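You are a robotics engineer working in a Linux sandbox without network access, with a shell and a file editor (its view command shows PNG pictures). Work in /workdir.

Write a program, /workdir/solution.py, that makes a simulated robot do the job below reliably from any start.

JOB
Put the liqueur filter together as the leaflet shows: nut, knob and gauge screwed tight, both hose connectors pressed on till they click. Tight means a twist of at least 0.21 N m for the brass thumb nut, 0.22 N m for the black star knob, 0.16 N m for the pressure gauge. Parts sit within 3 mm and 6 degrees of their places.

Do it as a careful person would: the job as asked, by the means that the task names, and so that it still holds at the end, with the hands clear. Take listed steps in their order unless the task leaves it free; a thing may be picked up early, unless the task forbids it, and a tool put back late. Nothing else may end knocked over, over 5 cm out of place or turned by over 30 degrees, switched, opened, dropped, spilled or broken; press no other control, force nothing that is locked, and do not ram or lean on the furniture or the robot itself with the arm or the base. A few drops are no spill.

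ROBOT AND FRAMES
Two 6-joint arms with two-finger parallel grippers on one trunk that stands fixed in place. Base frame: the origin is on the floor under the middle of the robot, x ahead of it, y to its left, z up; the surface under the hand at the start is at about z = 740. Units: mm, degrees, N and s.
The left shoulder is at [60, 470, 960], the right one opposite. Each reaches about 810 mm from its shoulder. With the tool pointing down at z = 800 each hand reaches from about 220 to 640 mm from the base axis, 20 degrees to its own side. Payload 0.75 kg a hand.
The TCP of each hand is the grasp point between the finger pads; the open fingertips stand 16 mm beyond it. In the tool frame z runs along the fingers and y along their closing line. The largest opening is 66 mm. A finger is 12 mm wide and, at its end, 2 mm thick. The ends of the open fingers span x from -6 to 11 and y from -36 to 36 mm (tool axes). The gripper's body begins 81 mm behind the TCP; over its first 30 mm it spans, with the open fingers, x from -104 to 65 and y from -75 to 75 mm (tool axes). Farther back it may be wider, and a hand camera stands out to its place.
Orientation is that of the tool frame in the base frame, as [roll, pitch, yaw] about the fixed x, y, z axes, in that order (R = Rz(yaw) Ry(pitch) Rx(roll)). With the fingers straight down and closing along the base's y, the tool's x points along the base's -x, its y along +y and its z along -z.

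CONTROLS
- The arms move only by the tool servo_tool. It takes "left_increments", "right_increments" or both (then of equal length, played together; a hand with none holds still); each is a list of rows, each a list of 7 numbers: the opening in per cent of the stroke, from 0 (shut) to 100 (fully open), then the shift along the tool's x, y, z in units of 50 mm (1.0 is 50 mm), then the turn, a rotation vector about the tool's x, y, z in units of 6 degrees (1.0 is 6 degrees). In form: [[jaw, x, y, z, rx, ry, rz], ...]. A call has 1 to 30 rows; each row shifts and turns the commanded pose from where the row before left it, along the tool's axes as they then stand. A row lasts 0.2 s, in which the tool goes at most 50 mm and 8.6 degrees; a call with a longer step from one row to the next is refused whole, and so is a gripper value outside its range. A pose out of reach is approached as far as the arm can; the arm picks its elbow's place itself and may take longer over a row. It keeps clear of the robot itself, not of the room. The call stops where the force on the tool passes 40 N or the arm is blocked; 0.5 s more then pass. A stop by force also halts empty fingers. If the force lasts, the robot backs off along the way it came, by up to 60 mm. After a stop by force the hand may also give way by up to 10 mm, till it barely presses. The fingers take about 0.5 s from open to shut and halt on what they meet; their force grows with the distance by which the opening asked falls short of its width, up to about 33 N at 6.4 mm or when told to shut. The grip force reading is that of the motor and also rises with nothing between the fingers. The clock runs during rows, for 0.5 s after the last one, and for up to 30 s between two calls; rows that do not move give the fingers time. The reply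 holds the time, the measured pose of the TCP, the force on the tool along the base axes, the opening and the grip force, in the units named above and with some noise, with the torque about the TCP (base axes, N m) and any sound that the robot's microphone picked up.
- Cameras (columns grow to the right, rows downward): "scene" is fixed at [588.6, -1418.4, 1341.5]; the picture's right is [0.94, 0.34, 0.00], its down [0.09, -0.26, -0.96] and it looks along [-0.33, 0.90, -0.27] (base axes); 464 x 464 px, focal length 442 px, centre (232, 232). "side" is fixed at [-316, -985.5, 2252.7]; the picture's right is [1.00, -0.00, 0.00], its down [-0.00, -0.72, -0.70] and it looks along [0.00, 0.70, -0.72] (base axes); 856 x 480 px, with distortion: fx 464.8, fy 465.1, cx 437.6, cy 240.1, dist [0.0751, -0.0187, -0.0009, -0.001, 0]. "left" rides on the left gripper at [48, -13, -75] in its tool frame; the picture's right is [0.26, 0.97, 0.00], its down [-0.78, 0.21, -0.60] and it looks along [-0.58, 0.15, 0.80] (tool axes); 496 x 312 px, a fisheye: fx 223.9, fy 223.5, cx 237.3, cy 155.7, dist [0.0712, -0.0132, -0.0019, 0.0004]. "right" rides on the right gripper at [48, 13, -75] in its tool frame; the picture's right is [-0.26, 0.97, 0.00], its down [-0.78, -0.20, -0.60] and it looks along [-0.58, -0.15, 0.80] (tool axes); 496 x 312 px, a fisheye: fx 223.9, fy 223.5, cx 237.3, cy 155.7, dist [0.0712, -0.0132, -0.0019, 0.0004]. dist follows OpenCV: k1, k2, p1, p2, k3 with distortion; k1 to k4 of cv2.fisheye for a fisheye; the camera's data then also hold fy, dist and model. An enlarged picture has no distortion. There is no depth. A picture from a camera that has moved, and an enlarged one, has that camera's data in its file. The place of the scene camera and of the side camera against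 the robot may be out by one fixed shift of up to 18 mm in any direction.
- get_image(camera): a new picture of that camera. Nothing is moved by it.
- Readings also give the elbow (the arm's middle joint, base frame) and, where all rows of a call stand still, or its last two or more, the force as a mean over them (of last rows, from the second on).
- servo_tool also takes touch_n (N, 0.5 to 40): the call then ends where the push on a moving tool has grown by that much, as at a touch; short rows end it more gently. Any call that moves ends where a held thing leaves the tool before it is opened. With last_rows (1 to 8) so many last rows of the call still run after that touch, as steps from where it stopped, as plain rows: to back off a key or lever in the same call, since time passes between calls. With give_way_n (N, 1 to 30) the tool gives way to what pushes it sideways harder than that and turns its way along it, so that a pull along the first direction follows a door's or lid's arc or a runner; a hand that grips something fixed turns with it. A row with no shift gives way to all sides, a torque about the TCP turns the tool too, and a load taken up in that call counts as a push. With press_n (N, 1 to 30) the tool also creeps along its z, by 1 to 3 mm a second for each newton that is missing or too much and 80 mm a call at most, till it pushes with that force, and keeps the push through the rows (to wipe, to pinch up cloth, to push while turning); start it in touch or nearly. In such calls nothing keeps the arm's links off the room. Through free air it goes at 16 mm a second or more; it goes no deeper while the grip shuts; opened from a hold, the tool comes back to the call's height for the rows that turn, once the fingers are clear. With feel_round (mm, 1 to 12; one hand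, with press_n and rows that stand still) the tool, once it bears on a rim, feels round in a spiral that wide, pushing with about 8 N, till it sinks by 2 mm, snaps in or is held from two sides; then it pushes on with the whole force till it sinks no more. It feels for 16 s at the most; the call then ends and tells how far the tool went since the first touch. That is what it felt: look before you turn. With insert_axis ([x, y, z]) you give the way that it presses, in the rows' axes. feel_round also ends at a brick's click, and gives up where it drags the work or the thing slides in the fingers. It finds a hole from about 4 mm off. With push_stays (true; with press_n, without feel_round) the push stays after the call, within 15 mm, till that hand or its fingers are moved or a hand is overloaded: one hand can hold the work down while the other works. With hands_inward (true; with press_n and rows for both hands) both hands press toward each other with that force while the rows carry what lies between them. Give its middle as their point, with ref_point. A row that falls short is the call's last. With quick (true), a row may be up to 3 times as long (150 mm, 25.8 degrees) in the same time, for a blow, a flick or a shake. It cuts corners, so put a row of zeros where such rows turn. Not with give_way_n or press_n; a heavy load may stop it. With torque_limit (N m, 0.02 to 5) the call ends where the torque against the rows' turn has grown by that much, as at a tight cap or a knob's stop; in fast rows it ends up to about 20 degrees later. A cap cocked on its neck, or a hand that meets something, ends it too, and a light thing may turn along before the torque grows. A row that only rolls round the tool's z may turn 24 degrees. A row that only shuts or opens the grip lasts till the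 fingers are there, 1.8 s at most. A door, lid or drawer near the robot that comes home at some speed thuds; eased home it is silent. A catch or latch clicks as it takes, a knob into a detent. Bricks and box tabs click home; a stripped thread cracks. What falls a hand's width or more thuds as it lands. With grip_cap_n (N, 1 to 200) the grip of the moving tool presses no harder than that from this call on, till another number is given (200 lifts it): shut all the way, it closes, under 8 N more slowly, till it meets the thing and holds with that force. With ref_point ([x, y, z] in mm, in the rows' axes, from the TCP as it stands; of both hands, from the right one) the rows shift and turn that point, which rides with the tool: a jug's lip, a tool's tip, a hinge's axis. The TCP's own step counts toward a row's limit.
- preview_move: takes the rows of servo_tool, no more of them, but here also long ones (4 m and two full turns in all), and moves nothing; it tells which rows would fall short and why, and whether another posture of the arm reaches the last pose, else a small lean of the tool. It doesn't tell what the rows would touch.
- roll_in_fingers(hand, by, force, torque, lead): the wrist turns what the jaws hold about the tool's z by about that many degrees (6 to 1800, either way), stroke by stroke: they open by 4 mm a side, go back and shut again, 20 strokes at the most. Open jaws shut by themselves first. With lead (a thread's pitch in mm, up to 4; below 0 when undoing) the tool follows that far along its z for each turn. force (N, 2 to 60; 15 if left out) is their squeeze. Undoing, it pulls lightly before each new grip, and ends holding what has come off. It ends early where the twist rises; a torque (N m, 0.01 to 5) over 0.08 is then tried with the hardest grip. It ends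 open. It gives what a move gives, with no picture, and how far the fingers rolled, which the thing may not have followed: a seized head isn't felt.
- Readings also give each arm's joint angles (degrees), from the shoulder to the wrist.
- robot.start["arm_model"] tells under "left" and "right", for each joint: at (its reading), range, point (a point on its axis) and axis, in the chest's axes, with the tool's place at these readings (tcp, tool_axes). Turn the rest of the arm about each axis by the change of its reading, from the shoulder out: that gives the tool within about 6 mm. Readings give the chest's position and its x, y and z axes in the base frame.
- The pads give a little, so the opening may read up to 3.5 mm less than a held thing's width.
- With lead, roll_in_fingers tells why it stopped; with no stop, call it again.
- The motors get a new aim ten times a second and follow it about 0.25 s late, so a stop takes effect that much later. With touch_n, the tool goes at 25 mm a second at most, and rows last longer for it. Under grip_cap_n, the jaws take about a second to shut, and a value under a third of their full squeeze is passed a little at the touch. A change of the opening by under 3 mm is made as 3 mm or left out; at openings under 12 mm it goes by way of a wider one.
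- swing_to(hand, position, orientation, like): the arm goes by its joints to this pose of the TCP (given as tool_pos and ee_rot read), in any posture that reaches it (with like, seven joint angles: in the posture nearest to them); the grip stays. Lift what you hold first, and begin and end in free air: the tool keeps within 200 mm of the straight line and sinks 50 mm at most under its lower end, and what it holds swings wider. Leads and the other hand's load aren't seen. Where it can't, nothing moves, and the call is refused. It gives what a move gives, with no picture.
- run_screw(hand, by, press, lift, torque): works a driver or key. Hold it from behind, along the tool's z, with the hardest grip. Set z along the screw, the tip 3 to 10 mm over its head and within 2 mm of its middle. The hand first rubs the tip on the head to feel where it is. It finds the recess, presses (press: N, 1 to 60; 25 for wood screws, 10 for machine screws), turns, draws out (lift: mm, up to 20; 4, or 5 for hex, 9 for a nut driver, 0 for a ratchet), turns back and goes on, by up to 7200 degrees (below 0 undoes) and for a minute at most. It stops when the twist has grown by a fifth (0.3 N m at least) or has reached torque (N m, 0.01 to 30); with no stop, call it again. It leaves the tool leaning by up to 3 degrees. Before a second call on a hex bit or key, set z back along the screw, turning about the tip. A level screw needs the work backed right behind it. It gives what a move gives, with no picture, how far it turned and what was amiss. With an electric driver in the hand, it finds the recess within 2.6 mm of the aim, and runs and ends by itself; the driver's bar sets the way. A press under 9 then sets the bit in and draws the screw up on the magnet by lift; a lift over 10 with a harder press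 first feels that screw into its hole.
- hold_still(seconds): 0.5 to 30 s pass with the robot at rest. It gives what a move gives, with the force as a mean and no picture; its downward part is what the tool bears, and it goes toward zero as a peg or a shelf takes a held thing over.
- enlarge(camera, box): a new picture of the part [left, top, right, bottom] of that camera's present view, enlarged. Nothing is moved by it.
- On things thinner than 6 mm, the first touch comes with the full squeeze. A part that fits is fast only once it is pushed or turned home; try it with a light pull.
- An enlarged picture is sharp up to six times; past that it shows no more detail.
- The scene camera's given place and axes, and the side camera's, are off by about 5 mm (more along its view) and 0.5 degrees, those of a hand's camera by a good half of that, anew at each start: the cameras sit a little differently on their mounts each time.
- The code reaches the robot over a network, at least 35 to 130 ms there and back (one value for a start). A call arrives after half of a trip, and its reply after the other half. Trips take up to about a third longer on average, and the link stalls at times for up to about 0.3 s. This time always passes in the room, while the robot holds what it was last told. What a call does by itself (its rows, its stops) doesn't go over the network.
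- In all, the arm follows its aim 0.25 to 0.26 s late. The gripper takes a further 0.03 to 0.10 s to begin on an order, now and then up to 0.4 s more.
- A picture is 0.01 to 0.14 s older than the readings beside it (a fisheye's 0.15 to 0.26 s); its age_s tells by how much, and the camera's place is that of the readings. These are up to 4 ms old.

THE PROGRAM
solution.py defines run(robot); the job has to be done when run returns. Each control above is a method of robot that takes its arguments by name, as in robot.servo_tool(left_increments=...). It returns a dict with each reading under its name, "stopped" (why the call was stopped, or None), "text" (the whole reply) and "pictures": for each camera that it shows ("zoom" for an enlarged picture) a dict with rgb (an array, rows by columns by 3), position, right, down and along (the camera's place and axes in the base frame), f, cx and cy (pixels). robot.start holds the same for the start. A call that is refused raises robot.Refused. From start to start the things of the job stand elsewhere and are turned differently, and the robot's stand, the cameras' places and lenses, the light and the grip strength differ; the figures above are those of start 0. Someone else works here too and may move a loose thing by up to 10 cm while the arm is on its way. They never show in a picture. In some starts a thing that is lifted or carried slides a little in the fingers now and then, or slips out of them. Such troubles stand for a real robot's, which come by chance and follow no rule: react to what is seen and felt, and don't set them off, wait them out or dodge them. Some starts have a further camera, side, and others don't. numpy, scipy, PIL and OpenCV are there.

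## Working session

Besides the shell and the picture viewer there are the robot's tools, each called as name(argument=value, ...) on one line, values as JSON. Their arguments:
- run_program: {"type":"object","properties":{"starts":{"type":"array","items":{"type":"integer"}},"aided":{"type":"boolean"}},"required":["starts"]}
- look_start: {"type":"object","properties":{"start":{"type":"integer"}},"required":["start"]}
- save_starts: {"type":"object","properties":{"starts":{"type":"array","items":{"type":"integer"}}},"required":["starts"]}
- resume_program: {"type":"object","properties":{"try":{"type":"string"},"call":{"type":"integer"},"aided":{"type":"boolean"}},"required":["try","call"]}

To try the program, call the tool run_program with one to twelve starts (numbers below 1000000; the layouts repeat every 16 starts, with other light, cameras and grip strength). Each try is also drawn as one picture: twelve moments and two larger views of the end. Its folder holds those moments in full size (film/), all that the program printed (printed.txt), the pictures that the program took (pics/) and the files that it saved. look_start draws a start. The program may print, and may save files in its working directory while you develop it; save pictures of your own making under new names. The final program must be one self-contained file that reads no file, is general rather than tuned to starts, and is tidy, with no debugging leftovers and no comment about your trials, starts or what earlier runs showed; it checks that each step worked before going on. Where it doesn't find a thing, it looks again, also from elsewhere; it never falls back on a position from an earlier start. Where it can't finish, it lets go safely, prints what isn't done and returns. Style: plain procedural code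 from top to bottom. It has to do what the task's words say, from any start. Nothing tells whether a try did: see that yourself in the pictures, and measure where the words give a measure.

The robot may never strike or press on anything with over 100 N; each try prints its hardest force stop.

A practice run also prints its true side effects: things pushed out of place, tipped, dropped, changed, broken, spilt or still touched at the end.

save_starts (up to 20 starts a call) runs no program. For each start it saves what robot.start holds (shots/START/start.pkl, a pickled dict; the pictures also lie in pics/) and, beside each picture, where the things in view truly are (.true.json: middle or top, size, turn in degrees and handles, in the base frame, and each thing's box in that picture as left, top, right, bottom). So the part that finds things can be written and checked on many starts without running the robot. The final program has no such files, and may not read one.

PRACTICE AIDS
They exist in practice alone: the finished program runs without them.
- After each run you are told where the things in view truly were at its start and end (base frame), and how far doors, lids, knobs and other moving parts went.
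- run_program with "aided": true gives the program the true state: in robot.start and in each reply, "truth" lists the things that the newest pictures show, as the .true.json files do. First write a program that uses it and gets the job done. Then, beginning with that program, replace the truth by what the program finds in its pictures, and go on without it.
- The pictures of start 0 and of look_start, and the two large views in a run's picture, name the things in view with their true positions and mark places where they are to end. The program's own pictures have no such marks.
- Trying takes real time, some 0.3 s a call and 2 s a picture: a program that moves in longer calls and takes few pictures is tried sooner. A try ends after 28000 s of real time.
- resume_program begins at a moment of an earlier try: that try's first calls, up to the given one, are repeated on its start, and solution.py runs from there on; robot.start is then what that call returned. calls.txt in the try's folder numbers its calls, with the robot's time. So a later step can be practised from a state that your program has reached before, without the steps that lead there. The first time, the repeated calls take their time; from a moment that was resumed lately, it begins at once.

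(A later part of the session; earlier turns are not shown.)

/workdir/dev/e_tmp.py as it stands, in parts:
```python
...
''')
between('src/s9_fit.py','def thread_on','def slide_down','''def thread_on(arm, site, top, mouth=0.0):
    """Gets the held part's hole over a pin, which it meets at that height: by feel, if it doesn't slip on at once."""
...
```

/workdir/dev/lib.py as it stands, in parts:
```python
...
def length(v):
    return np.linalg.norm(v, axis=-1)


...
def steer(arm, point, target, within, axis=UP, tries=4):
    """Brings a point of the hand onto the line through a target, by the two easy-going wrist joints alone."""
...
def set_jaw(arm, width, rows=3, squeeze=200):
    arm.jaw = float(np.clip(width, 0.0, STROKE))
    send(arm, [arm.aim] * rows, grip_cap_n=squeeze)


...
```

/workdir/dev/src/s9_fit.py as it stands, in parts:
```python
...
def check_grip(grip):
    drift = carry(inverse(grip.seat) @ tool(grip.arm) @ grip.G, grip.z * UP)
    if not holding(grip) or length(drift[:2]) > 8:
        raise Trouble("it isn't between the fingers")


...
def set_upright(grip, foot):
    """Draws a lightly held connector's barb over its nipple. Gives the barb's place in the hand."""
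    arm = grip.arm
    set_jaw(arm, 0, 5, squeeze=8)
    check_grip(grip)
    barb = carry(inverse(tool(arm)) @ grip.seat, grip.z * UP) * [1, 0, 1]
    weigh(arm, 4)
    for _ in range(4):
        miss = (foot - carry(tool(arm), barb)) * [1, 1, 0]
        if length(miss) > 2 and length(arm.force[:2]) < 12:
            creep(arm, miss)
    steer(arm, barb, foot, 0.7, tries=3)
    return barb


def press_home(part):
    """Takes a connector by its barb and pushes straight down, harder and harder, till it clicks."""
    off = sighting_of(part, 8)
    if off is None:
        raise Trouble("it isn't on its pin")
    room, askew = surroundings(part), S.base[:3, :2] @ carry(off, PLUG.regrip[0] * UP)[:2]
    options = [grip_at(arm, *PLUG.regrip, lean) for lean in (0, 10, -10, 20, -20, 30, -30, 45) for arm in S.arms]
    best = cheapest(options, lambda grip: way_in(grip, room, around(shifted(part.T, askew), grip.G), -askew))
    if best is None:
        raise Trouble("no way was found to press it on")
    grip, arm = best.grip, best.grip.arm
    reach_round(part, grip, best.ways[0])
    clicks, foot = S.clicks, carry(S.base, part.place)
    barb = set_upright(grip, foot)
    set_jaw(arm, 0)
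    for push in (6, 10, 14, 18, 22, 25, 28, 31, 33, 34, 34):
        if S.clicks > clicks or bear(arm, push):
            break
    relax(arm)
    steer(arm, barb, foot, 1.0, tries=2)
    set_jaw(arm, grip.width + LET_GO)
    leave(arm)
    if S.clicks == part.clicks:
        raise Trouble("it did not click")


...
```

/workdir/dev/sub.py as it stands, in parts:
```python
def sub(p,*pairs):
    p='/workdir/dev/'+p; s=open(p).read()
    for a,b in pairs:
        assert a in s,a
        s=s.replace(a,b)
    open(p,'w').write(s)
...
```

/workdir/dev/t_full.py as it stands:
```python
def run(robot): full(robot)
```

```bash
cd /workdir; ls runs | tail -4; for r in 040_start163 041_start166; do echo == $r; awk '{print} /DONE 12/{exit}' runs/$r/log.txt | cut -c1-135; grep -E "TROUBLE|PIN blue" runs/$r/log.txt; done
```

```text
039_start179
039_start182
040_start163
041_start166
== 040_start163
BASE (array([472.4, -54.9, 740.9]), np.float64(12.8), array([0., 0.])) []
PIN red hose connector m0.41 s0.74 (array([-0.1, -1.2,  8. ]), np.float64(24.0)) 
  1160 1776s r travel<reach_round<press_home r16 T[-81.6 -18.  138.6] F[ 2.  3. -1.] Tz0.01 w38.9  
BASE (array([471.8, -56.9, 740.9]), np.float64(12.6), array([-0.,  0.])) []
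  1162 1778s r glide<reach_round<press_home r6 T[-74.2 -17.8 100.6] F[0. 1. 1.] Tz0.03 w38.9  
PIN red hose connector m0.17 s0.69 (array([-0.1,  0.4,  8.6]), np.float64(22.2)) 
  1164 1781s r glide<reach_round<press_home r7 T[-69.9 -19.   72.9] F[-3. -3.  0.] Tz0.05 w38.9  
  1165 1782s r steer<settle<centre r2 T[-68.  -17.4  73. ] F[-3. -3.  1.] Tz0.01 w38.9  
  1166 1786s r set_jaw<set_upright<press_home r5 T[-65.9 -18.3  73.5] F[-1. -1.  3.] Tz0.02 w13.2  
  1167 1787s r weigh<set_upright<press_home r1 T[-65.8 -18.8  73.6] F[ 0. -2.  6.] Tz-0.03 w12.9  
  1168 1789s r creep<set_upright<press_home r7 T[-63.3 -25.2  71.9] F[1. 2. 5.] Tz0.00 w10.6  
  1169 1790s r creep<set_upright<press_home r2 T[-63.1 -26.8  70.7] F[1. 3. 6.] Tz0.02 w10.2  
  1170 1791s r steer<set_upright<press_home r2 T[-63.1 -27.   70.6] F[2. 2. 4.] Tz0.04 w10.2  
  1171 1792s r steer<set_upright<press_home r2 T[-63.1 -27.6  70.5] F[1. 3. 2.] Tz-0.03 w10.2  
  1172 1793s r set_jaw<press_home<fit_in r3 T[-63.2 -27.6  70.6] F[1. 3. 3.] Tz0.04 w9.6  
  1173 1795s r bear<press_home<fit_in r4 T[-63.2 -27.7  70.6] F[0. 1. 4.] Tz0.02 w9.6  
  1174 1796s r bear<press_home<fit_in r5 T[-63.2 -27.7  70.2] F[-0. -0.  9.] Tz-0.05 w9.6  
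  1175 1798s r bear<press_home<fit_in r5 T[-63.1 -27.9  70.2] F[-0.  0. 11.] Tz0.00 w9.6  
  1176 1800s r bear<press_home<fit_in r5 T[-63.3 -28.   69.1] F[ 2.  2. 16.] Tz0.03 w9.6  
  1177 1801s r bear<press_home<fit_in r5 T[-63.2 -28.2  68.7] F[-0.  0. 19.] Tz-0.01 w9.6  
  1178 1803s r bear<press_home<fit_in r5 T[-63.6 -28.8  65.1] F[ 2.  2. 20.] Tz0.01 w9.6  {'heard': 'snap'}
  1179 1805s r bear<relax<press_home r10 T[-63.9 -28.2  64.3] F[1. 0. 1.] Tz-0.01 w9.6  
  1180 1806s r steer<press_home<fit_in r2 T[-63.9 -28.1  64.3] F[-0. -1.  1.] Tz-0.00 w9.6  
  1181 1807s r steer<press_home<fit_in r2 T[-63.9 -28.1  64.2] F[-1. -1.  5.] Tz-0.03 w9.6  
  1182 1808s r set_jaw<press_home<fit_in r3 T[-62.3 -27.5  64.6] F[1. 1. 1.] Tz-0.04 w19.5  
  1183 1810s r glide<leave<press_home r7 T[-77.6 -29.4 121.5] F[ 0.  0. -1.] Tz-0.02 w19.5  
BASE (array([471.3, -57. , 741.6]), np.float64(12.6), array([-0.,  0.])) []
PIN red hose connector m0.19 s0.52 (array([0.2, 0.3, 0.7]), np.float64(1.1)) 
DONE 12 red hose connector 1810
PIN blue hose connector m0.40 s0.73 (array([0.2, 0.8, 7.2]), np.float64(0.9)) 
PIN blue hose connector m0.28 s0.73 (array([ 0.9, -0.6,  7.8]), np.float64(1.0)) 
PIN blue hose connector m0.21 s0.67 (array([ 0.1, -0.6,  0.3]), np.float64(0.7)) 
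== 041_start166
BASE (array([397.7, -17.4, 741. ]), np.float64(1.2), array([ 0., -0.])) []
PIN red hose connector m0.50 s0.72 (array([-0.1,  0.3,  7.7]), np.float64(10.6)) 
  964 1461s r travel<reach_round<press_home r31 T[-74.  -37.8 134.5] F[-2. -3.  0.] Tz-0.02 w30.8  
BASE (array([396. , -17.7, 740.9]), np.float64(1.7), array([ 0., -0.])) []
  966 1462s r glide<reach_round<press_home r5 T[-67.9 -30.4  99.1] F[-0. -0.  1.] Tz-0.02 w30.8  
PIN red hose connector m0.19 s0.66 (array([0.7, 0.2, 7. ]), np.float64(9.5)) 
  968 1466s r glide<reach_round<press_home r7 T[-64.  -31.7  73.4] F[-0.  0.  1.] Tz-0.04 w30.8  
  969 1469s r set_jaw<set_upright<press_home r5 T[-64.8 -32.4  72.1] F[-0.  0.  2.] Tz0.01 w10.5  
  970 1470s r weigh<set_upright<press_home r1 T[-64.5 -31.3  71.7] F[-1.  2.  4.] Tz0.00 w10.4  
  971 1471s r creep<set_upright<press_home r3 T[-64.9 -31.4  71.6] F[1. 1. 3.] Tz0.03 w10.4  
  972 1472s r creep<set_upright<press_home r3 T[-66.2 -30.7  71.2] F[ 0. -1.  6.] Tz0.01 w10.0  
  973 1473s r creep<set_upright<press_home r2 T[-66.9 -29.8  70.9] F[ 0. -1.  5.] Tz-0.02 w10.0  
  974 1474s r steer<set_upright<press_home r2 T[-67.2 -29.3  70.6] F[-0. -3.  4.] Tz-0.04 w10.0  
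  975 1475s r steer<set_upright<press_home r2 T[-67.4 -28.5  70.5] F[-0. -2.  4.] Tz-0.01 w9.9  
  976 1476s r set_jaw<press_home<fit_in r3 T[-67.3 -28.5  70.5] F[-0. -3.  6.] Tz0.03 w9.5  
  977 1478s r bear<press_home<fit_in r4 T[-67.3 -28.5  70.4] F[-0. -2.  6.] Tz-0.00 w9.5  
  978 1480s r bear<press_home<fit_in r5 T[-67.3 -28.5  70.2] F[1. 1. 8.] Tz-0.02 w9.5  
  979 1481s r bear<press_home<fit_in r5 T[-67.2 -28.5  68.8] F[ 1.  1. 13.] Tz-0.02 w9.5  
  980 1483s r bear<press_home<fit_in r4 T[-67.2 -28.6  68.3] F[-0.  0. 16.] Tz0.04 w9.5  
  981 1484s r bear<press_home<fit_in r5 T[-67.2 -28.4  67.7] F[ 1.  0. 19.] Tz0.01 w9.5  
  982 1486s r bear<press_home<fit_in r5 T[-68.1 -29.   64.2] F[ 2.  3. 18.] Tz-0.01 w9.4  {'heard': 'snap'}
  983 1488s r bear<relax<press_home r10 T[-68.1 -28.8  64.3] F[-2. -2.  2.] Tz-0.03 w9.4  
  984 1490s r set_jaw<press_home<fit_in r3 T[-67.8 -28.4  64. ] F[-1. -1.  1.] Tz0.03 w19.4  
  985 1492s r glide<leave<press_home r7 T[-78.6 -29.  122.4] F[ 1.  1. -1.] Tz0.05 w19.4  
BASE (array([396.2, -17.7, 740.9]), np.float64(1.7), array([0., 0.])) []
PIN red hose connector m0.13 s0.56 (array([0. , 0.2, 1.5]), np.float64(4.4)) 
DONE 12 red hose connector 1492
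PIN blue hose connector m0.39 s0.74 (array([ 0.5, -0.5,  4.7]), np.float64(4.6)) 
PIN blue hose connector m0.20 s0.69 (array([ 0.9, -1.1,  4.8]), np.float64(3.9)) 
PIN blue hose connector m0.25 s0.67 (array([ 1. , -1. ,  0.9]), np.float64(1.1)) 
```

```bash
cd /workdir/dev; cat > /tmp/e7.py <<'E'
import sys; sys.path.insert(0,'/workdir/dev')
from sub import *
sub('src/s9_fit.py',
 ('''    """Draws a lightly held connector's barb over its nipple. Gives the barb's place in the hand."""''',
  '''    """Draws a connector's barb over its nipple with a light grip, then grips it hard. Gives the barb's place in the hand."""'''),
 ("    set_jaw(arm, 0, 5, squeeze=8)\n    check_grip(grip)\n","    set_jaw(arm, 0, 5, squeeze=8)\n"),
 ("        if length(miss) > 2 and length(arm.force[:2]) < 12:","        if length(miss) > 2 and length(arm.force[:2]) < 12 and arm.width > grip.width / 2:"),
 ("    steer(arm, barb, foot, 0.7, tries=3)\n    return barb\n","    steer(arm, barb, foot, 0.7, tries=3)\n    grip.seat[:2, 3] = foot[:2]\n    set_jaw(arm, 0)\n    check_grip(grip)\n    return barb\n"),
 ("    barb = set_upright(grip, foot)\n    set_jaw(arm, 0)\n","    barb = set_upright(grip, foot)\n"))
E
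python3 /tmp/e7.py; cd ..
grep -h -B1 "^DONE" runs/03[57]*/log.txt | grep "^TRUE" | sed -E 's/TRUE (.*) \[.*\] tilt ([0-9]+) .*/\1 \2/' | sort | uniq -c | awk '{printf "%s; ", $0}' | tr -s ' '; echo; cat dev/src/s3_vision.py dev/src/s4_base.py
```

```text
 24 black star knob 0; 4 blue hose connector 0; 11 blue hose connector 1; 4 blue hose connector 2; 4 blue hose connector 3; 1 blue hose connector 4; 96 blue spacer disc 0; 24 brass thumb nut 0; 24 brown filter pad 0; 18 clear filter bell 0; 5 clear filter bell 1; 1 clear filter bell 2; 24 pressure gauge 0; 7 red hose connector 0; 11 red hose connector 1; 3 red hose connector 2; 3 red hose connector 3; 24 red seal ring 0; 24 white filter pad 0; 24 yellow filter pad 0; 
# ---------------------------------------------------------------- pictures

def project(pic, points):
    """Pixels of points given in the camera's frame."""
    x, y, z = points[..., 0], points[..., 1], points[..., 2]
    if pic.dist is None:
        scale = 1 / np.maximum(z, 1e-3)
    else:
        r = np.hypot(x, y) + 1e-9
        t = np.arctan2(r, z)
        scale = t * np.polyval([*pic.dist[::-1], 1], t * t) / r
    return np.stack([pic.cx + pic.f * x * scale, pic.cy + pic.fy * y * scale], -1)


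def pixels(pic, points):
    return project(pic, carry(inverse(pic.T), points))


def rays(pic, uv):
    """Directions, in the base frame, in which pixels look."""
    a = (np.asarray(uv, float) - [pic.cx, pic.cy]) / [pic.f, pic.fy]
    r = np.linalg.norm(a, axis=-1, keepdims=True) + 1e-9
    if pic.dist is None:
        t = np.arctan(r)
    else:
        t = r.copy()
        for _ in range(6):
            t = r / np.polyval([*pic.dist[::-1], 1], t * t)
    return np.concatenate([a / r * np.sin(t), np.cos(t)], -1) @ pic.T[:3, :3].T


def on_level(pic, uv, z):
    d = rays(pic, uv)
    return pic.T[:3, 3] + d * (z - pic.T[2, 3]) / np.minimum(d[..., 2:], -1e-3)


def lens_of(data):
    return Bag(f=data["f"], fy=data.get("fy", data["f"]), cx=data["cx"], cy=data["cy"], size=np.array(data["rgb"].shape[1::-1]),
               dist=np.array(data["dist"]) if data.get("model") == "fisheye" else None)


def eye(arm, fix=None):
    """The hand camera's pose in the tool's frame."""
    fix = arm.fix if fix is None else fix
    return shifted(arm.mount, fix[6:9]) @ pose(from_rotvec(fix[9:]), 0)


def aimed_lens(arm, T):
    """The hand camera as it would be with the tool at T."""
    return Bag(**vars(arm.lens), T=T @ eye(arm))


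def develop(arm, data):
    pic = lens_of(data)
    pic.arm, pic.rgb, pic.width, pic.tone = arm, cv2.convertScaleAbs(data["rgb"], alpha=arm.gain), arm.width, None
    pic.q = backward(arm, camera_pose(data) @ inverse(arm.mount))
    pic.tool = forward(arm, pic.q + arm.fix[:6])
    pic.T = pic.tool @ eye(arm)
    pic.soft = 16 * np.sqrt(cv2.GaussianBlur(pic.rgb.astype(np.float32), (0, 0), 0.8) + 6)
    pic.covered = finger_mask(pic)
    return pic


def photo(arm):
    return develop(arm, S.robot.get_image(camera=arm.name)["pictures"][arm.name])


def closeup(arm, points, margin=6):
    """An enlarged picture that takes in the given points."""
    uv = pixels(aimed_lens(arm, tool(arm)), points)
    size = arm.lens.size
    low, high = np.clip(uv.min(0) - margin, 0, size), np.clip(uv.max(0) + margin, 0, size)
    half = np.clip((high - low).max() / 2, 40, 130)
    middle = np.clip((low + high) / 2, half, size - half)
    box = [int(v) for v in (*(middle - half), *(middle + half))]
    return develop(arm, S.robot.enlarge(camera=arm.name, box=box)["pictures"]["zoom"])


def finger_hulls(width):
    """Corner points of the convex pieces of both fingers, in the tool's frame."""
    return [[[x, side * (width / 2 + y), z] for x0, x1, y0, y1, z in piece for x in (x0, x1) for y in (y0, y1)]
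            for side in (1, -1) for piece in FINGER]


def finger_mask(pic):
    mask = np.zeros(pic.rgb.shape[:2], np.uint8)
    share = np.linspace(0, 1, 9)[:, None, None, None]
    for hull in np.array(finger_hulls(pic.width)):
        points = carry(inverse(eye(pic.arm)), (hull[:, None] * share + hull[None] * (1 - share)).reshape(-1, 3))
        uv = np.clip(project(pic, points[points[:, 2] > 8]), -3000, 3000)
        cv2.fillConvexPoly(mask, cv2.convexHull(uv.astype(np.int32)), 1)
    reach = int(pic.f * 0.035)
    dark = cv2.GaussianBlur(pic.rgb.max(2), (0, 0), 1.0) < 70
    mask = (cv2.dilate(mask, np.ones((2 * reach + 1,) * 2, np.uint8)) & dark) | cv2.erode(mask, np.ones((reach,) * 2, np.uint8))
    if pic.dist is not None:
        v, u = np.indices(mask.shape)
        mask |= np.hypot(u - pic.cx, v - pic.cy) > 250
    return cv2.dilate(mask, np.ones((7, 7), np.uint8)) > 0


def in_sight(pic, uv):
    ok = (uv > 3).all(-1) & (uv < pic.size - 3).all(-1)
    at = np.where(ok[..., None], uv, 0).astype(int)
    return ok & ~pic.covered[at[..., 1], at[..., 0]]


def look_up(image, uv):
    uv = (uv - 0.5).astype(np.float32)
    return cv2.remap(image, uv[..., 0], uv[..., 1], cv2.INTER_LINEAR, borderMode=cv2.BORDER_REPLICATE)


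# ---------------------------------------------------------------- fitting shapes to edges

def shape_of(rims=(), walls=(), lines=(), solids=(), block=None):
    """Rims (x, y, z, radius), round walls (x, y, z0, z1, r0, r1) and lines give edges; solids and a block hide them."""
    points, tangents = [np.zeros((0, 3))], [np.zeros((0, 3))]
    for x, y, z, r in rims:
        a = np.linspace(0, 2 * np.pi, int(10 + 2 * r), endpoint=False)
        points.append(np.c_[x + r * np.cos(a), y + r * np.sin(a), 0 * a + z])
        tangents.append(np.c_[-np.sin(a), np.cos(a), 0 * a])
    for a, b in np.array(lines, float).reshape(-1, 2, 3):
        count = int(3 + np.linalg.norm(b - a) / 7)
        points.append(a + (np.arange(count)[:, None] + 0.5) / count * (b - a))
        tangents.append(np.tile(unit(b - a), (count, 1)))
    strips = [(x, y, z0 + t * (z1 - z0), r0 + t * (r1 - r0), (r1 - r0) / (z1 - z0), side)
              for x, y, z0, z1, r0, r1 in walls for count in [int(3 + (z1 - z0) / 3)]
              for t in (np.arange(count) + 0.5) / count for side in (1, -1)]
    return Bag(points=np.vstack(points), tangents=np.vstack(tangents), strips=np.array(strips).reshape(-1, 6),
               solids=list(solids), block=block)


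def hidden(shape, points, viewpoint):
    d = viewpoint - points
    d[abs(d) < 1e-6] = 1e-6
    out = np.zeros(len(points), bool)
    flat = d[:, 0] ** 2 + d[:, 1] ** 2
    for x, y, z0, z1, r in shape.solids:
        px, py = points[:, 0] - x, points[:, 1] - y
        b = px * d[:, 0] + py * d[:, 1]
        square = b * b - flat * (px * px + py * py - (r - 0.25) ** 2)
        root = np.sqrt(np.maximum(square, 0))
        t0, t1 = (z0 + 0.25 - points[:, 2]) / d[:, 2], (z1 - 0.25 - points[:, 2]) / d[:, 2]
        enter = np.maximum(np.maximum((-b - root) / flat, np.minimum(t0, t1)), 0)
        out |= (square > 0) & (np.minimum(np.minimum((root - b) / flat, np.maximum(t0, t1)), 1) > enter)
    if shape.block is not None:
        t0, t1 = (np.add(shape.block[0], 0.3) - points) / d, (np.subtract(shape.block[1], 0.3) - points) / d
        out |= np.minimum(np.maximum(t0, t1).min(1), 1) > np.maximum(np.minimum(t0, t1).max(1), 0)
    return out


def outline(pic, shape, T, screens=()):
    """The edge points of a shape at T that the picture can show, their pixels and the edges' normals."""
    viewpoint = carry(inverse(T), pic.T[:3, 3])
    x, y, z, r, slope, side = shape.strips.T
    cosine = (r + slope * (viewpoint[2] - z)) / (np.hypot(viewpoint[0] - x, viewpoint[1] - y) + 1e-6)
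    a = np.arctan2(viewpoint[1] - y, viewpoint[0] - x) + side * np.arccos(np.clip(cosine, -1, 1))
    seen = abs(cosine) < 0.97
    points = np.vstack([shape.points, np.c_[x + r * np.cos(a), y + r * np.sin(a), z][seen]])
    tangents = np.vstack([shape.tangents, np.c_[slope * np.cos(a), slope * np.sin(a), 0 * a + 1][seen]])
    keep = ~hidden(shape, points, viewpoint)
    points, tangents = carry(T, points[keep]), tangents[keep] @ T[:3, :3].T
    uv = pixels(pic, points)
    keep = in_sight(pic, uv)
    for other, place in screens:
        keep &= ~hidden(other, carry(inverse(place), points), carry(inverse(place), pic.T[:3, 3]))
    along = pixels(pic, points[keep] + 0.1 * tangents[keep]) - uv[keep]
    return points[keep], uv[keep], along[:, ::-1] * [1, -1] / (np.linalg.norm(along, axis=1, keepdims=True) + 1e-9)


def nearest_edges(pic, uv, normals, span):
    """How far along each normal the best edge lies, and how much it can be trusted."""
    s = np.arange(-span - 1, span + 1.01, 0.5)
    line = uv[:, None] + s[:, None] * normals[:, None]
    across = 1.3 * (normals[:, ::-1] * [1, -1])[:, None]
    profile = (look_up(pic.soft, line - across) + look_up(pic.soft, line) + look_up(pic.soft, line + across)) / 3
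    slope = np.linalg.norm(profile[:, 2:] - profile[:, :-2], axis=2)
    inner, s = slope[:, 1:-1], s[2:-2]
    merit = ((inner >= slope[:, :-2]) & (inner > slope[:, 2:])) * np.minimum(inner, 22) * np.exp(-(s / span) ** 2)
    k, best = np.arange(len(uv)), merit.argmax(1)
    before, peak, after = slope[k, best], slope[k, best + 1], slope[k, best + 2]
    offset = s[best] + 0.25 * (before - after) / np.minimum(before - 2 * peak + after, -1e-6)
    return offset, (merit.max(1) > 0) * np.clip((peak - 2.0) / 6, 0, 1)


def twist_between(A, B):
    """Turn (degrees, about A's origin) and shift that take pose A to pose B."""
    return np.r_[to_rotvec(B[:3, :3] @ A[:3, :3].T), B[:3, 3] - A[:3, 3]]


def fit(pics, shape, T, spans, doubt, screens=(), anchor=None):
    """Pulls a shape onto the edges of pictures, searching spans millimetres wide.

    doubt says by how much (degrees about, millimetres along the base axes) it may leave the anchor pose."""
    anchor = T if anchor is None else anchor
    prior = np.diag(1 / np.array(doubt, float) ** 2)
    result = Bag(T=T, score=0.0, count=0, info=0 * prior)
    for span in spans:
        found = []
        for pic in pics:
            points, uv, normals = outline(pic, shape, T, screens)
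            if len(points) > 5:
                reach = float(np.clip(span * pic.f / np.linalg.norm(T[:3, 3] - pic.T[:3, 3]), 2.0, 30.0))
                offset, trust = nearest_edges(pic, uv, normals, reach)
                found.append((pic, carry(inverse(T), points), uv + offset[:, None] * normals, normals, trust, reach))
        if not found:
            return result
        for _ in range(2):
            info, pull, good = 0 * prior, np.zeros(6), []
            for pic, local, edge, normals, trust, reach in found:
                points = carry(T, local)
                uv = pixels(pic, points + 0.05 * np.eye(4, 3)[:, None])
                miss = ((edge - uv[3]) * normals).sum(1)
                G = ((uv[:3] - uv[3]) * normals).sum(2).T / 0.05
                J = np.c_[np.radians(np.cross(points - T[:3, 3], G)), G]
                soft = max(0.25 * reach, 0.6)
                weight = trust / (1 + (miss / soft) ** 2) / (2.5 * soft) ** 2
                info, pull = info + J.T @ (J * weight[:, None]), pull + J.T @ (weight * miss)
                good.append(trust * np.exp(-(miss / (1.5 * soft)) ** 2))
            step = np.linalg.solve(info + prior, pull + prior @ twist_between(T, anchor))
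            T = pose(from_rotvec(step[:3]) @ T[:3, :3], T[:3, 3] + step[3:])
        good = np.concatenate(good)
        result = Bag(T=T, score=float(good.mean()), count=len(good), info=info)
    return result
# ---------------------------------------------------------------- the base, and calibration on it

def base_shape(with_rod, stack=0.0, bell=False):
    """The base's edges; a stack of discs that high, or the bell, hides its middle."""
    corners = [(-88.45, -56.2), (88.45, -56.2), (88.45, 56.2), (-88.45, 56.2)]
    pins = [(*NIPPLE["red"], 5.5), (*NIPPLE["blue"], 4.05), (*STUD, 4.6)]
    rims = [(*NIPPLE["red"], PLATE + 0.6, 14.85), (*NIPPLE["blue"], PLATE + 0.6, 14.85)]
    rims += [(x, y, PLATE + 11.9, r - 0.4) for x, y, r in pins]
    walls = [(x, y, PLATE + 2, PLATE + 11, r, r) for x, y, r in pins]
    solids = [(x, y, PLATE, PLATE + 12, r) for x, y, r in pins] + [(0, 0, PLATE, SHOULDER - 1.3, 4.9), (0, 0, PLATE, ROD_TOP - 1.6, 2.7)]
    if stack:
        solids += [(0, 0, PLATE, BOSS + stack, 23.5), (0, 0, PLATE, PLATE + 9, 31.5)]
    else:
        rims.append((0, 0, BOSS - 1.7, 21.5))
    if bell:
        solids += [(0, 0, PLATE, 130, 31), (0, 0, PLATE, 168, 21)]
    elif with_rod:
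        rims += [(0, 0, ROD_TOP - 1.6, 2.5), (0, 0, SHOULDER - 1.3, 4.85)]
        walls += [(0, 0, BOSS + 3, SHOULDER - 2, 4.8, 4.8), (0, 0, SHOULDER + 3, ROD_TOP - 2, 2.8, 2.8)]
    lines = [((*corners[k - 1], PLATE - 0.5), (*corners[k], PLATE - 0.5)) for k in range(4)]
    return shape_of(rims, walls, lines, solids, ((*corners[0], 0), (*corners[2], PLATE - 0.5)))


def base_pose(x, y, yaw):
    return pose(about_z(yaw), [x, y, TABLE])


def spot_base(pic):
    """Finds the base by its red patch and by how its grey plate lies round that; glare may bleach all the rest."""
    u, v, light = np.moveaxis(tones(pic)[..., :3], 2, 0)
    red = (u > 0.3 + 1.2 * np.maximum(v, 0)) & (u + light > 4) & ~pic.covered
    _, _, stats, middles = cv2.connectedComponentsWithStats(cv2.morphologyEx(np.uint8(red), cv2.MORPH_CLOSE, np.ones((5, 5), np.uint8)))
    plate = [[x, y, PLATE] for x in (-75, -42, 0, 42, 75) for y in (-45, 0, 45) if (x or y) and (abs(x) < 70 or y >= 0)]
    beside = [[x, y, PLATE] for x in (-110, -55, 0, 55, 110) for y in (-78, 0, 78) if y or abs(x) > 90]
    best, shape, patch = None, base_shape(False, S.stack, S.bell_on), upright([*NIPPLE["red"], PLATE])
    for middle in middles[1:][stats[1:, 4] >= 20] + 0.5:
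        for lift in range(-27, 28, 9):
            poses = pose(about_z(np.arange(0, 360, 2)), on_level(pic, middle, TABLE + PLATE + lift)) @ inverse(patch)
            tone, shown = tones_at(pic, carry(poses, plate + beside))
            match = (shown * np.clip((0.14 - tone[..., 1]) / 0.06, -1, 1) * np.repeat([1, -1], [len(plate), len(beside)])).mean(1)
            tone, shown = tones_at(pic, carry(poses, circle(10, PLATE, 12) + [*NIPPLE["blue"], 0]))
            match += 0.3 * (shown * np.clip(-tone[..., 1] / 0.3, 0, 1)).mean(1)
            for T in poses[np.argsort(-match)[[0, 3]]] if match.max() > 0.35 else ():
                seen = fit([pic], shape, T, (9, 7, 5, 3, 2, 1), (4, 4, 6, 15, 15, 15))
                if seen.score > 0.46 and seen.count > 90 and (best is None or seen.score > best.score):
                    best, best.grey = seen, look_up(pic.rgb, pixels(pic, carry(seen.T, plate))[None])[0] / pic.arm.tint + 4
    return best


def renew(pic):
    pic.tool = forward(pic.arm, pic.q + pic.arm.fix[:6])
    pic.T = pic.tool @ eye(pic.arm)


def sighting(pic, seen):
    """Keeps a fitted base as the camera saw it, with weights that allow for play in the arm."""
    R = np.kron(np.eye(2), pic.T[:3, :3])
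    spread = R.T @ np.linalg.inv(seen.info + 1e-4 * np.eye(6)) @ R + np.diag([0.15] * 3 + [0.5] * 3) ** 2
    return Bag(pic=pic, T=inverse(pic.T) @ seen.T, weights=np.linalg.cholesky(np.linalg.inv(spread)).T)


def solve_calibration(sightings):
    """The joint offsets, camera mounts and base pose that explain all sightings best."""
    usual = np.r_[np.zeros(6), S.arms[0].seat, np.zeros(9), S.arms[1].seat, np.zeros(6)]
    doubt = np.array([v for arm in S.arms for v in [1.5, 1.0, 1.5, 3.0, 2.5, 3.0] + [arm.seat_doubt] * 3 + [0.3] * 3] + [1e4] * 3)
    x = np.r_[S.arms[0].fix, S.arms[1].fix, S.base[:2, 3], bearing(S.base[:, 0])]

    def misfit(view, x):
        fix = x[:12] if view.pic.arm is S.arms[0] else x[12:24]
        camera = forward(view.pic.arm, view.pic.q + fix[:6]) @ eye(view.pic.arm, fix)
        return view.weights @ twist_between(view.T, inverse(camera) @ base_pose(*x[24:27]))

    for _ in range(5):
        info, pull = np.diag(1 / doubt ** 2), (usual - x) / doubt ** 2
        for view in sightings:
            miss, J = misfit(view, x), np.zeros((6, 27))
            for k in [*(range(12) if view.pic.arm is S.arms[0] else range(12, 24)), 24, 25, 26]:
                J[:, k] = (misfit(view, x + 0.01 * np.eye(27)[k]) - miss) / 0.01
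            weight = 1 / (1 + miss @ miss / 25)
            info, pull = info + weight * J.T @ J, pull - weight * J.T @ miss
        x = x + np.linalg.solve(info, pull)
    S.arms[0].fix, S.arms[1].fix, S.base = x[:12], x[12:24], base_pose(*x[24:27])
    for view in sightings:
        view.miss = length(misfit(view, x))
        renew(view.pic)


def clear_view(arm, poses, points, view=None):
    """The share of the points that the hand camera would see past what covers its view, the open fingers at least."""
    return in_sight(view or arm.open_view, project(arm.lens, carry(inverse(poses @ eye(arm)), points))).mean(-1)


def viewpoints(arm, marks, far, share=1.0):
    """Reachable poses in free air, about that far from the marks, from which the hand camera sees them."""
    middle, draw, count = marks.mean(0), np.random.default_rng(0).uniform, 6000
    R = pointing(bearing(middle - arm.shoulder) + draw(-70, 70, count), draw(-12, 45, count)) @ about_z(draw(-130, 130, count))
    poses = pose(R, middle - (R @ draw([[-0.35], [-0.15], [0.7]], [[0.15], [0.15], [1.3]], (count, 3, 1)))[..., 0] * far)
    joints = joints_for(arm, poses)
    poses = poses[(slack(joints) > 8) & (abs(joints[:, 3]) < 70) & (clear_view(arm, poses, marks) >= share)][:400]
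    return poses[clearance(arm, surroundings(), poses, STROKE, STROKE) > 28] if len(poses) else poses


def look_down_on(marks, far, arms, shun=()):
    """Brings one of the hand cameras steeply over the marks, well away from the shunned points of view."""
    best = None
    for arm in arms:
        poses = viewpoints(arm, marks, far)
        if len(poses):
            cameras, joints = (poses @ eye(arm))[:, :3, 3], joints_for(arm, poses)
            cost = 12 * (1 - unit(cameras - marks.mean(0))[:, 2]) + strain(joints) + abs(joints - arm.q).max(1) / 120
            for point in shun:
                cost += 5 * np.maximum(0, 1 - length(cameras - point) / (0.7 * far))
            if best is None or cost.min() < best[0]:
                best = cost.min(), arm, poses[cost.argmin()]
    if best is None:
        return None
    take_turn(best[1])
    travel(best[1], best[2])
    if best[1].jaw < STROKE:
        set_jaw(best[1], STROKE)
    return best[1]


def find_base(around_here):
    """Looks for the base at one place after another."""
    for x, y in around_here:
        marks = np.array([[x + dx, y + dy, TABLE + PLATE] for dx in (-105, 0, 105) for dy in (-105, 0, 105)])
        for arm in sorted(S.arms, key=lambda arm: -y * arm.side):
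            seen = look_down_on(marks, 270, [arm]) and spot_base(photo(arm))
            if seen:
                return move_base(seen.T)
    raise Trouble("the base was not found")


def calibration_views(arm, count):
    """Widely differing poses from which the hand camera sees the whole base."""
    marks = carry(S.base, [[x, y, PLATE] for x in (-85, 0, 85) for y in (-52, -28, 52)] + [[0, 0, ROD_TOP]])
    poses = viewpoints(arm, marks, 185, 0.85)
    poses = poses[clear_view(arm, poses, marks[1::6]) == 1] if len(poses) else poses
    if len(poses) < count:
        raise Trouble("the base can't be seen from within reach")
    joints = joints_for(arm, poses) * [1.5, 1, 0.7, 1, 1, 0.4]
    chosen = [int(np.argmin(length(joints - joints.mean(0))))]
    while len(chosen) < count:
        chosen.append(int(length(joints[:, None] - joints[chosen]).min(1).argmax()))
    return [poses[k] for k in sorted(chosen, key=lambda k: joints[k, 5])]


def seat_camera(arm, pics):
    """Finds how the camera sits on the hand from the outline of the open fingertips."""
    lines = [((x0, side * y0, 16), (x1, side * y1, z1)) for side in (1, -1)
             for x0, y0, x1, y1, z1 in ((-1.6, 33, 8.0, 33, 16), (-1.6, 33, -4.3, 33, 2), (8.0, 35.7, 10.9, 41.6, 2))]
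    for pic in pics:
        pic.T, pic.covered = arm.mount, np.zeros_like(pic.covered)
        pic.soft = np.repeat(2 * np.clip(cv2.GaussianBlur(pic.rgb.max(2).astype(np.float32), (0, 0), 0.8), 45, 125)[..., None], 3, 2)
    fits = [fit(pics, shape_of(lines=lines), upright([x, y, 0]), (5, 4, 3, 2, 1.5, 1, 0.7), (0.01, 0.01, 0.01, 6, 6, 6), anchor=np.eye(4))
            for x in (-5, 0, 5) for y in (-3, 3)]
    best = max(fits, key=lambda seen: seen.score)
    if best.score > 0.5:
        arm.seat, arm.seat_doubt = -best.T[:3, 3], 0.5


def calibrate():
    """Learns where the hands and their cameras truly are by looking at the base from many sides."""
    sightings, greys = [], []
    for arm in S.arms:
        take_turn(arm)
        tips = []
        for k, T in enumerate(calibration_views(arm, 8)):
            travel(arm, T, rest=3)
            seen = spot_base(photo(arm))
            if k % 3 == 0:
                tips.append(closeup(arm, carry(tool(arm), [[2, y, z] for y in (-44, 44) for z in (0, 16)])))
            if seen is None:
                continue
            greys += [(arm, colour) for colour in seen.grey if 60 < colour.max() < 235]
            close = closeup(arm, carry(seen.T, [[x, y, PLATE] for x in (-90, 90) for y in (-58, 58)] + [[0, 0, ROD_TOP]]))
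            seen = fit([close], base_shape(False), seen.T, (3, 2, 1, 1), (3, 3, 3, 8, 8, 8))
            if seen.score > 0.4:
                sightings.append(sighting(close, seen))
        if sum(view.pic.arm is arm for view in sightings) < 4:
            raise Trouble("the base could not be seen well enough")
        seat_camera(arm, tips)
        grey = np.median([colour / colour.mean() for who, colour in greys if who is arm] + [np.ones(3)], axis=0)
        arm.tint = (grey / STEEL).astype(np.float32)
    for spans in ((3, 2, 1.5, 1), (1.5, 1, 0.7)):
        solve_calibration(sightings)
        sightings = [sighting(view.pic, fit([view.pic], base_shape(True), S.base, spans, (0.7, 0.7, 0.7, 3, 3, 3)))
                     for view in sightings]
    solve_calibration(sightings)
    return sightings


def lookouts(arm):
    """Poses from which a hand camera overlooks its half of the table."""
    return [pose(pointing(0, 6), [x, y * arm.side, 975]) for x, y in ((300, 120), (470, 130), (390, 250), (475, 370), (300, 370))]
```

```bash
cd /workdir && ls dev/src && wc -l dev/src/*.py && grep -n "view.miss\|\.miss\b\|return sightings\|calibrate(" dev/src/*.py dev/t_full.py; cat dev/build.py
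```

```text
s1_core.py
s2_motion.py
s3_vision.py
s4_base.py
s5_parts.py
s6_plan.py
s7_find.py
s8_carry.py
s9_fit.py
   230 dev/src/s1_core.py
   173 dev/src/s2_motion.py
   223 dev/src/s3_vision.py
   196 dev/src/s4_base.py
    78 dev/src/s5_parts.py
   304 dev/src/s6_plan.py
   322 dev/src/s7_find.py
   269 dev/src/s8_carry.py
   415 dev/src/s9_fit.py
  2210 total
dev/src/s4_base.py:84:        view.miss = length(misfit(view, x))
dev/src/s4_base.py:163:def calibrate():
dev/src/s4_base.py:191:    return sightings
dev/src/s9_fit.py:389:    calibrate()
import glob,sys
src=''.join(open(f).read()+'\n\n' for f in sorted(glob.glob('/workdir/dev/src/s*.py'))).rstrip()+'\n'
if len(sys.argv)>1: src+='\n\n'+open('/workdir/dev/devhooks.py').read()+'\n\n'+open(sys.argv[1]).read()
open('/workdir/solution.py','w').write(src)
open('/workdir/dev/lib.py','w').write(''.join(open(f).read()+'\n\n' for f in sorted(glob.glob('/workdir/dev/src/s*.py'))))
```

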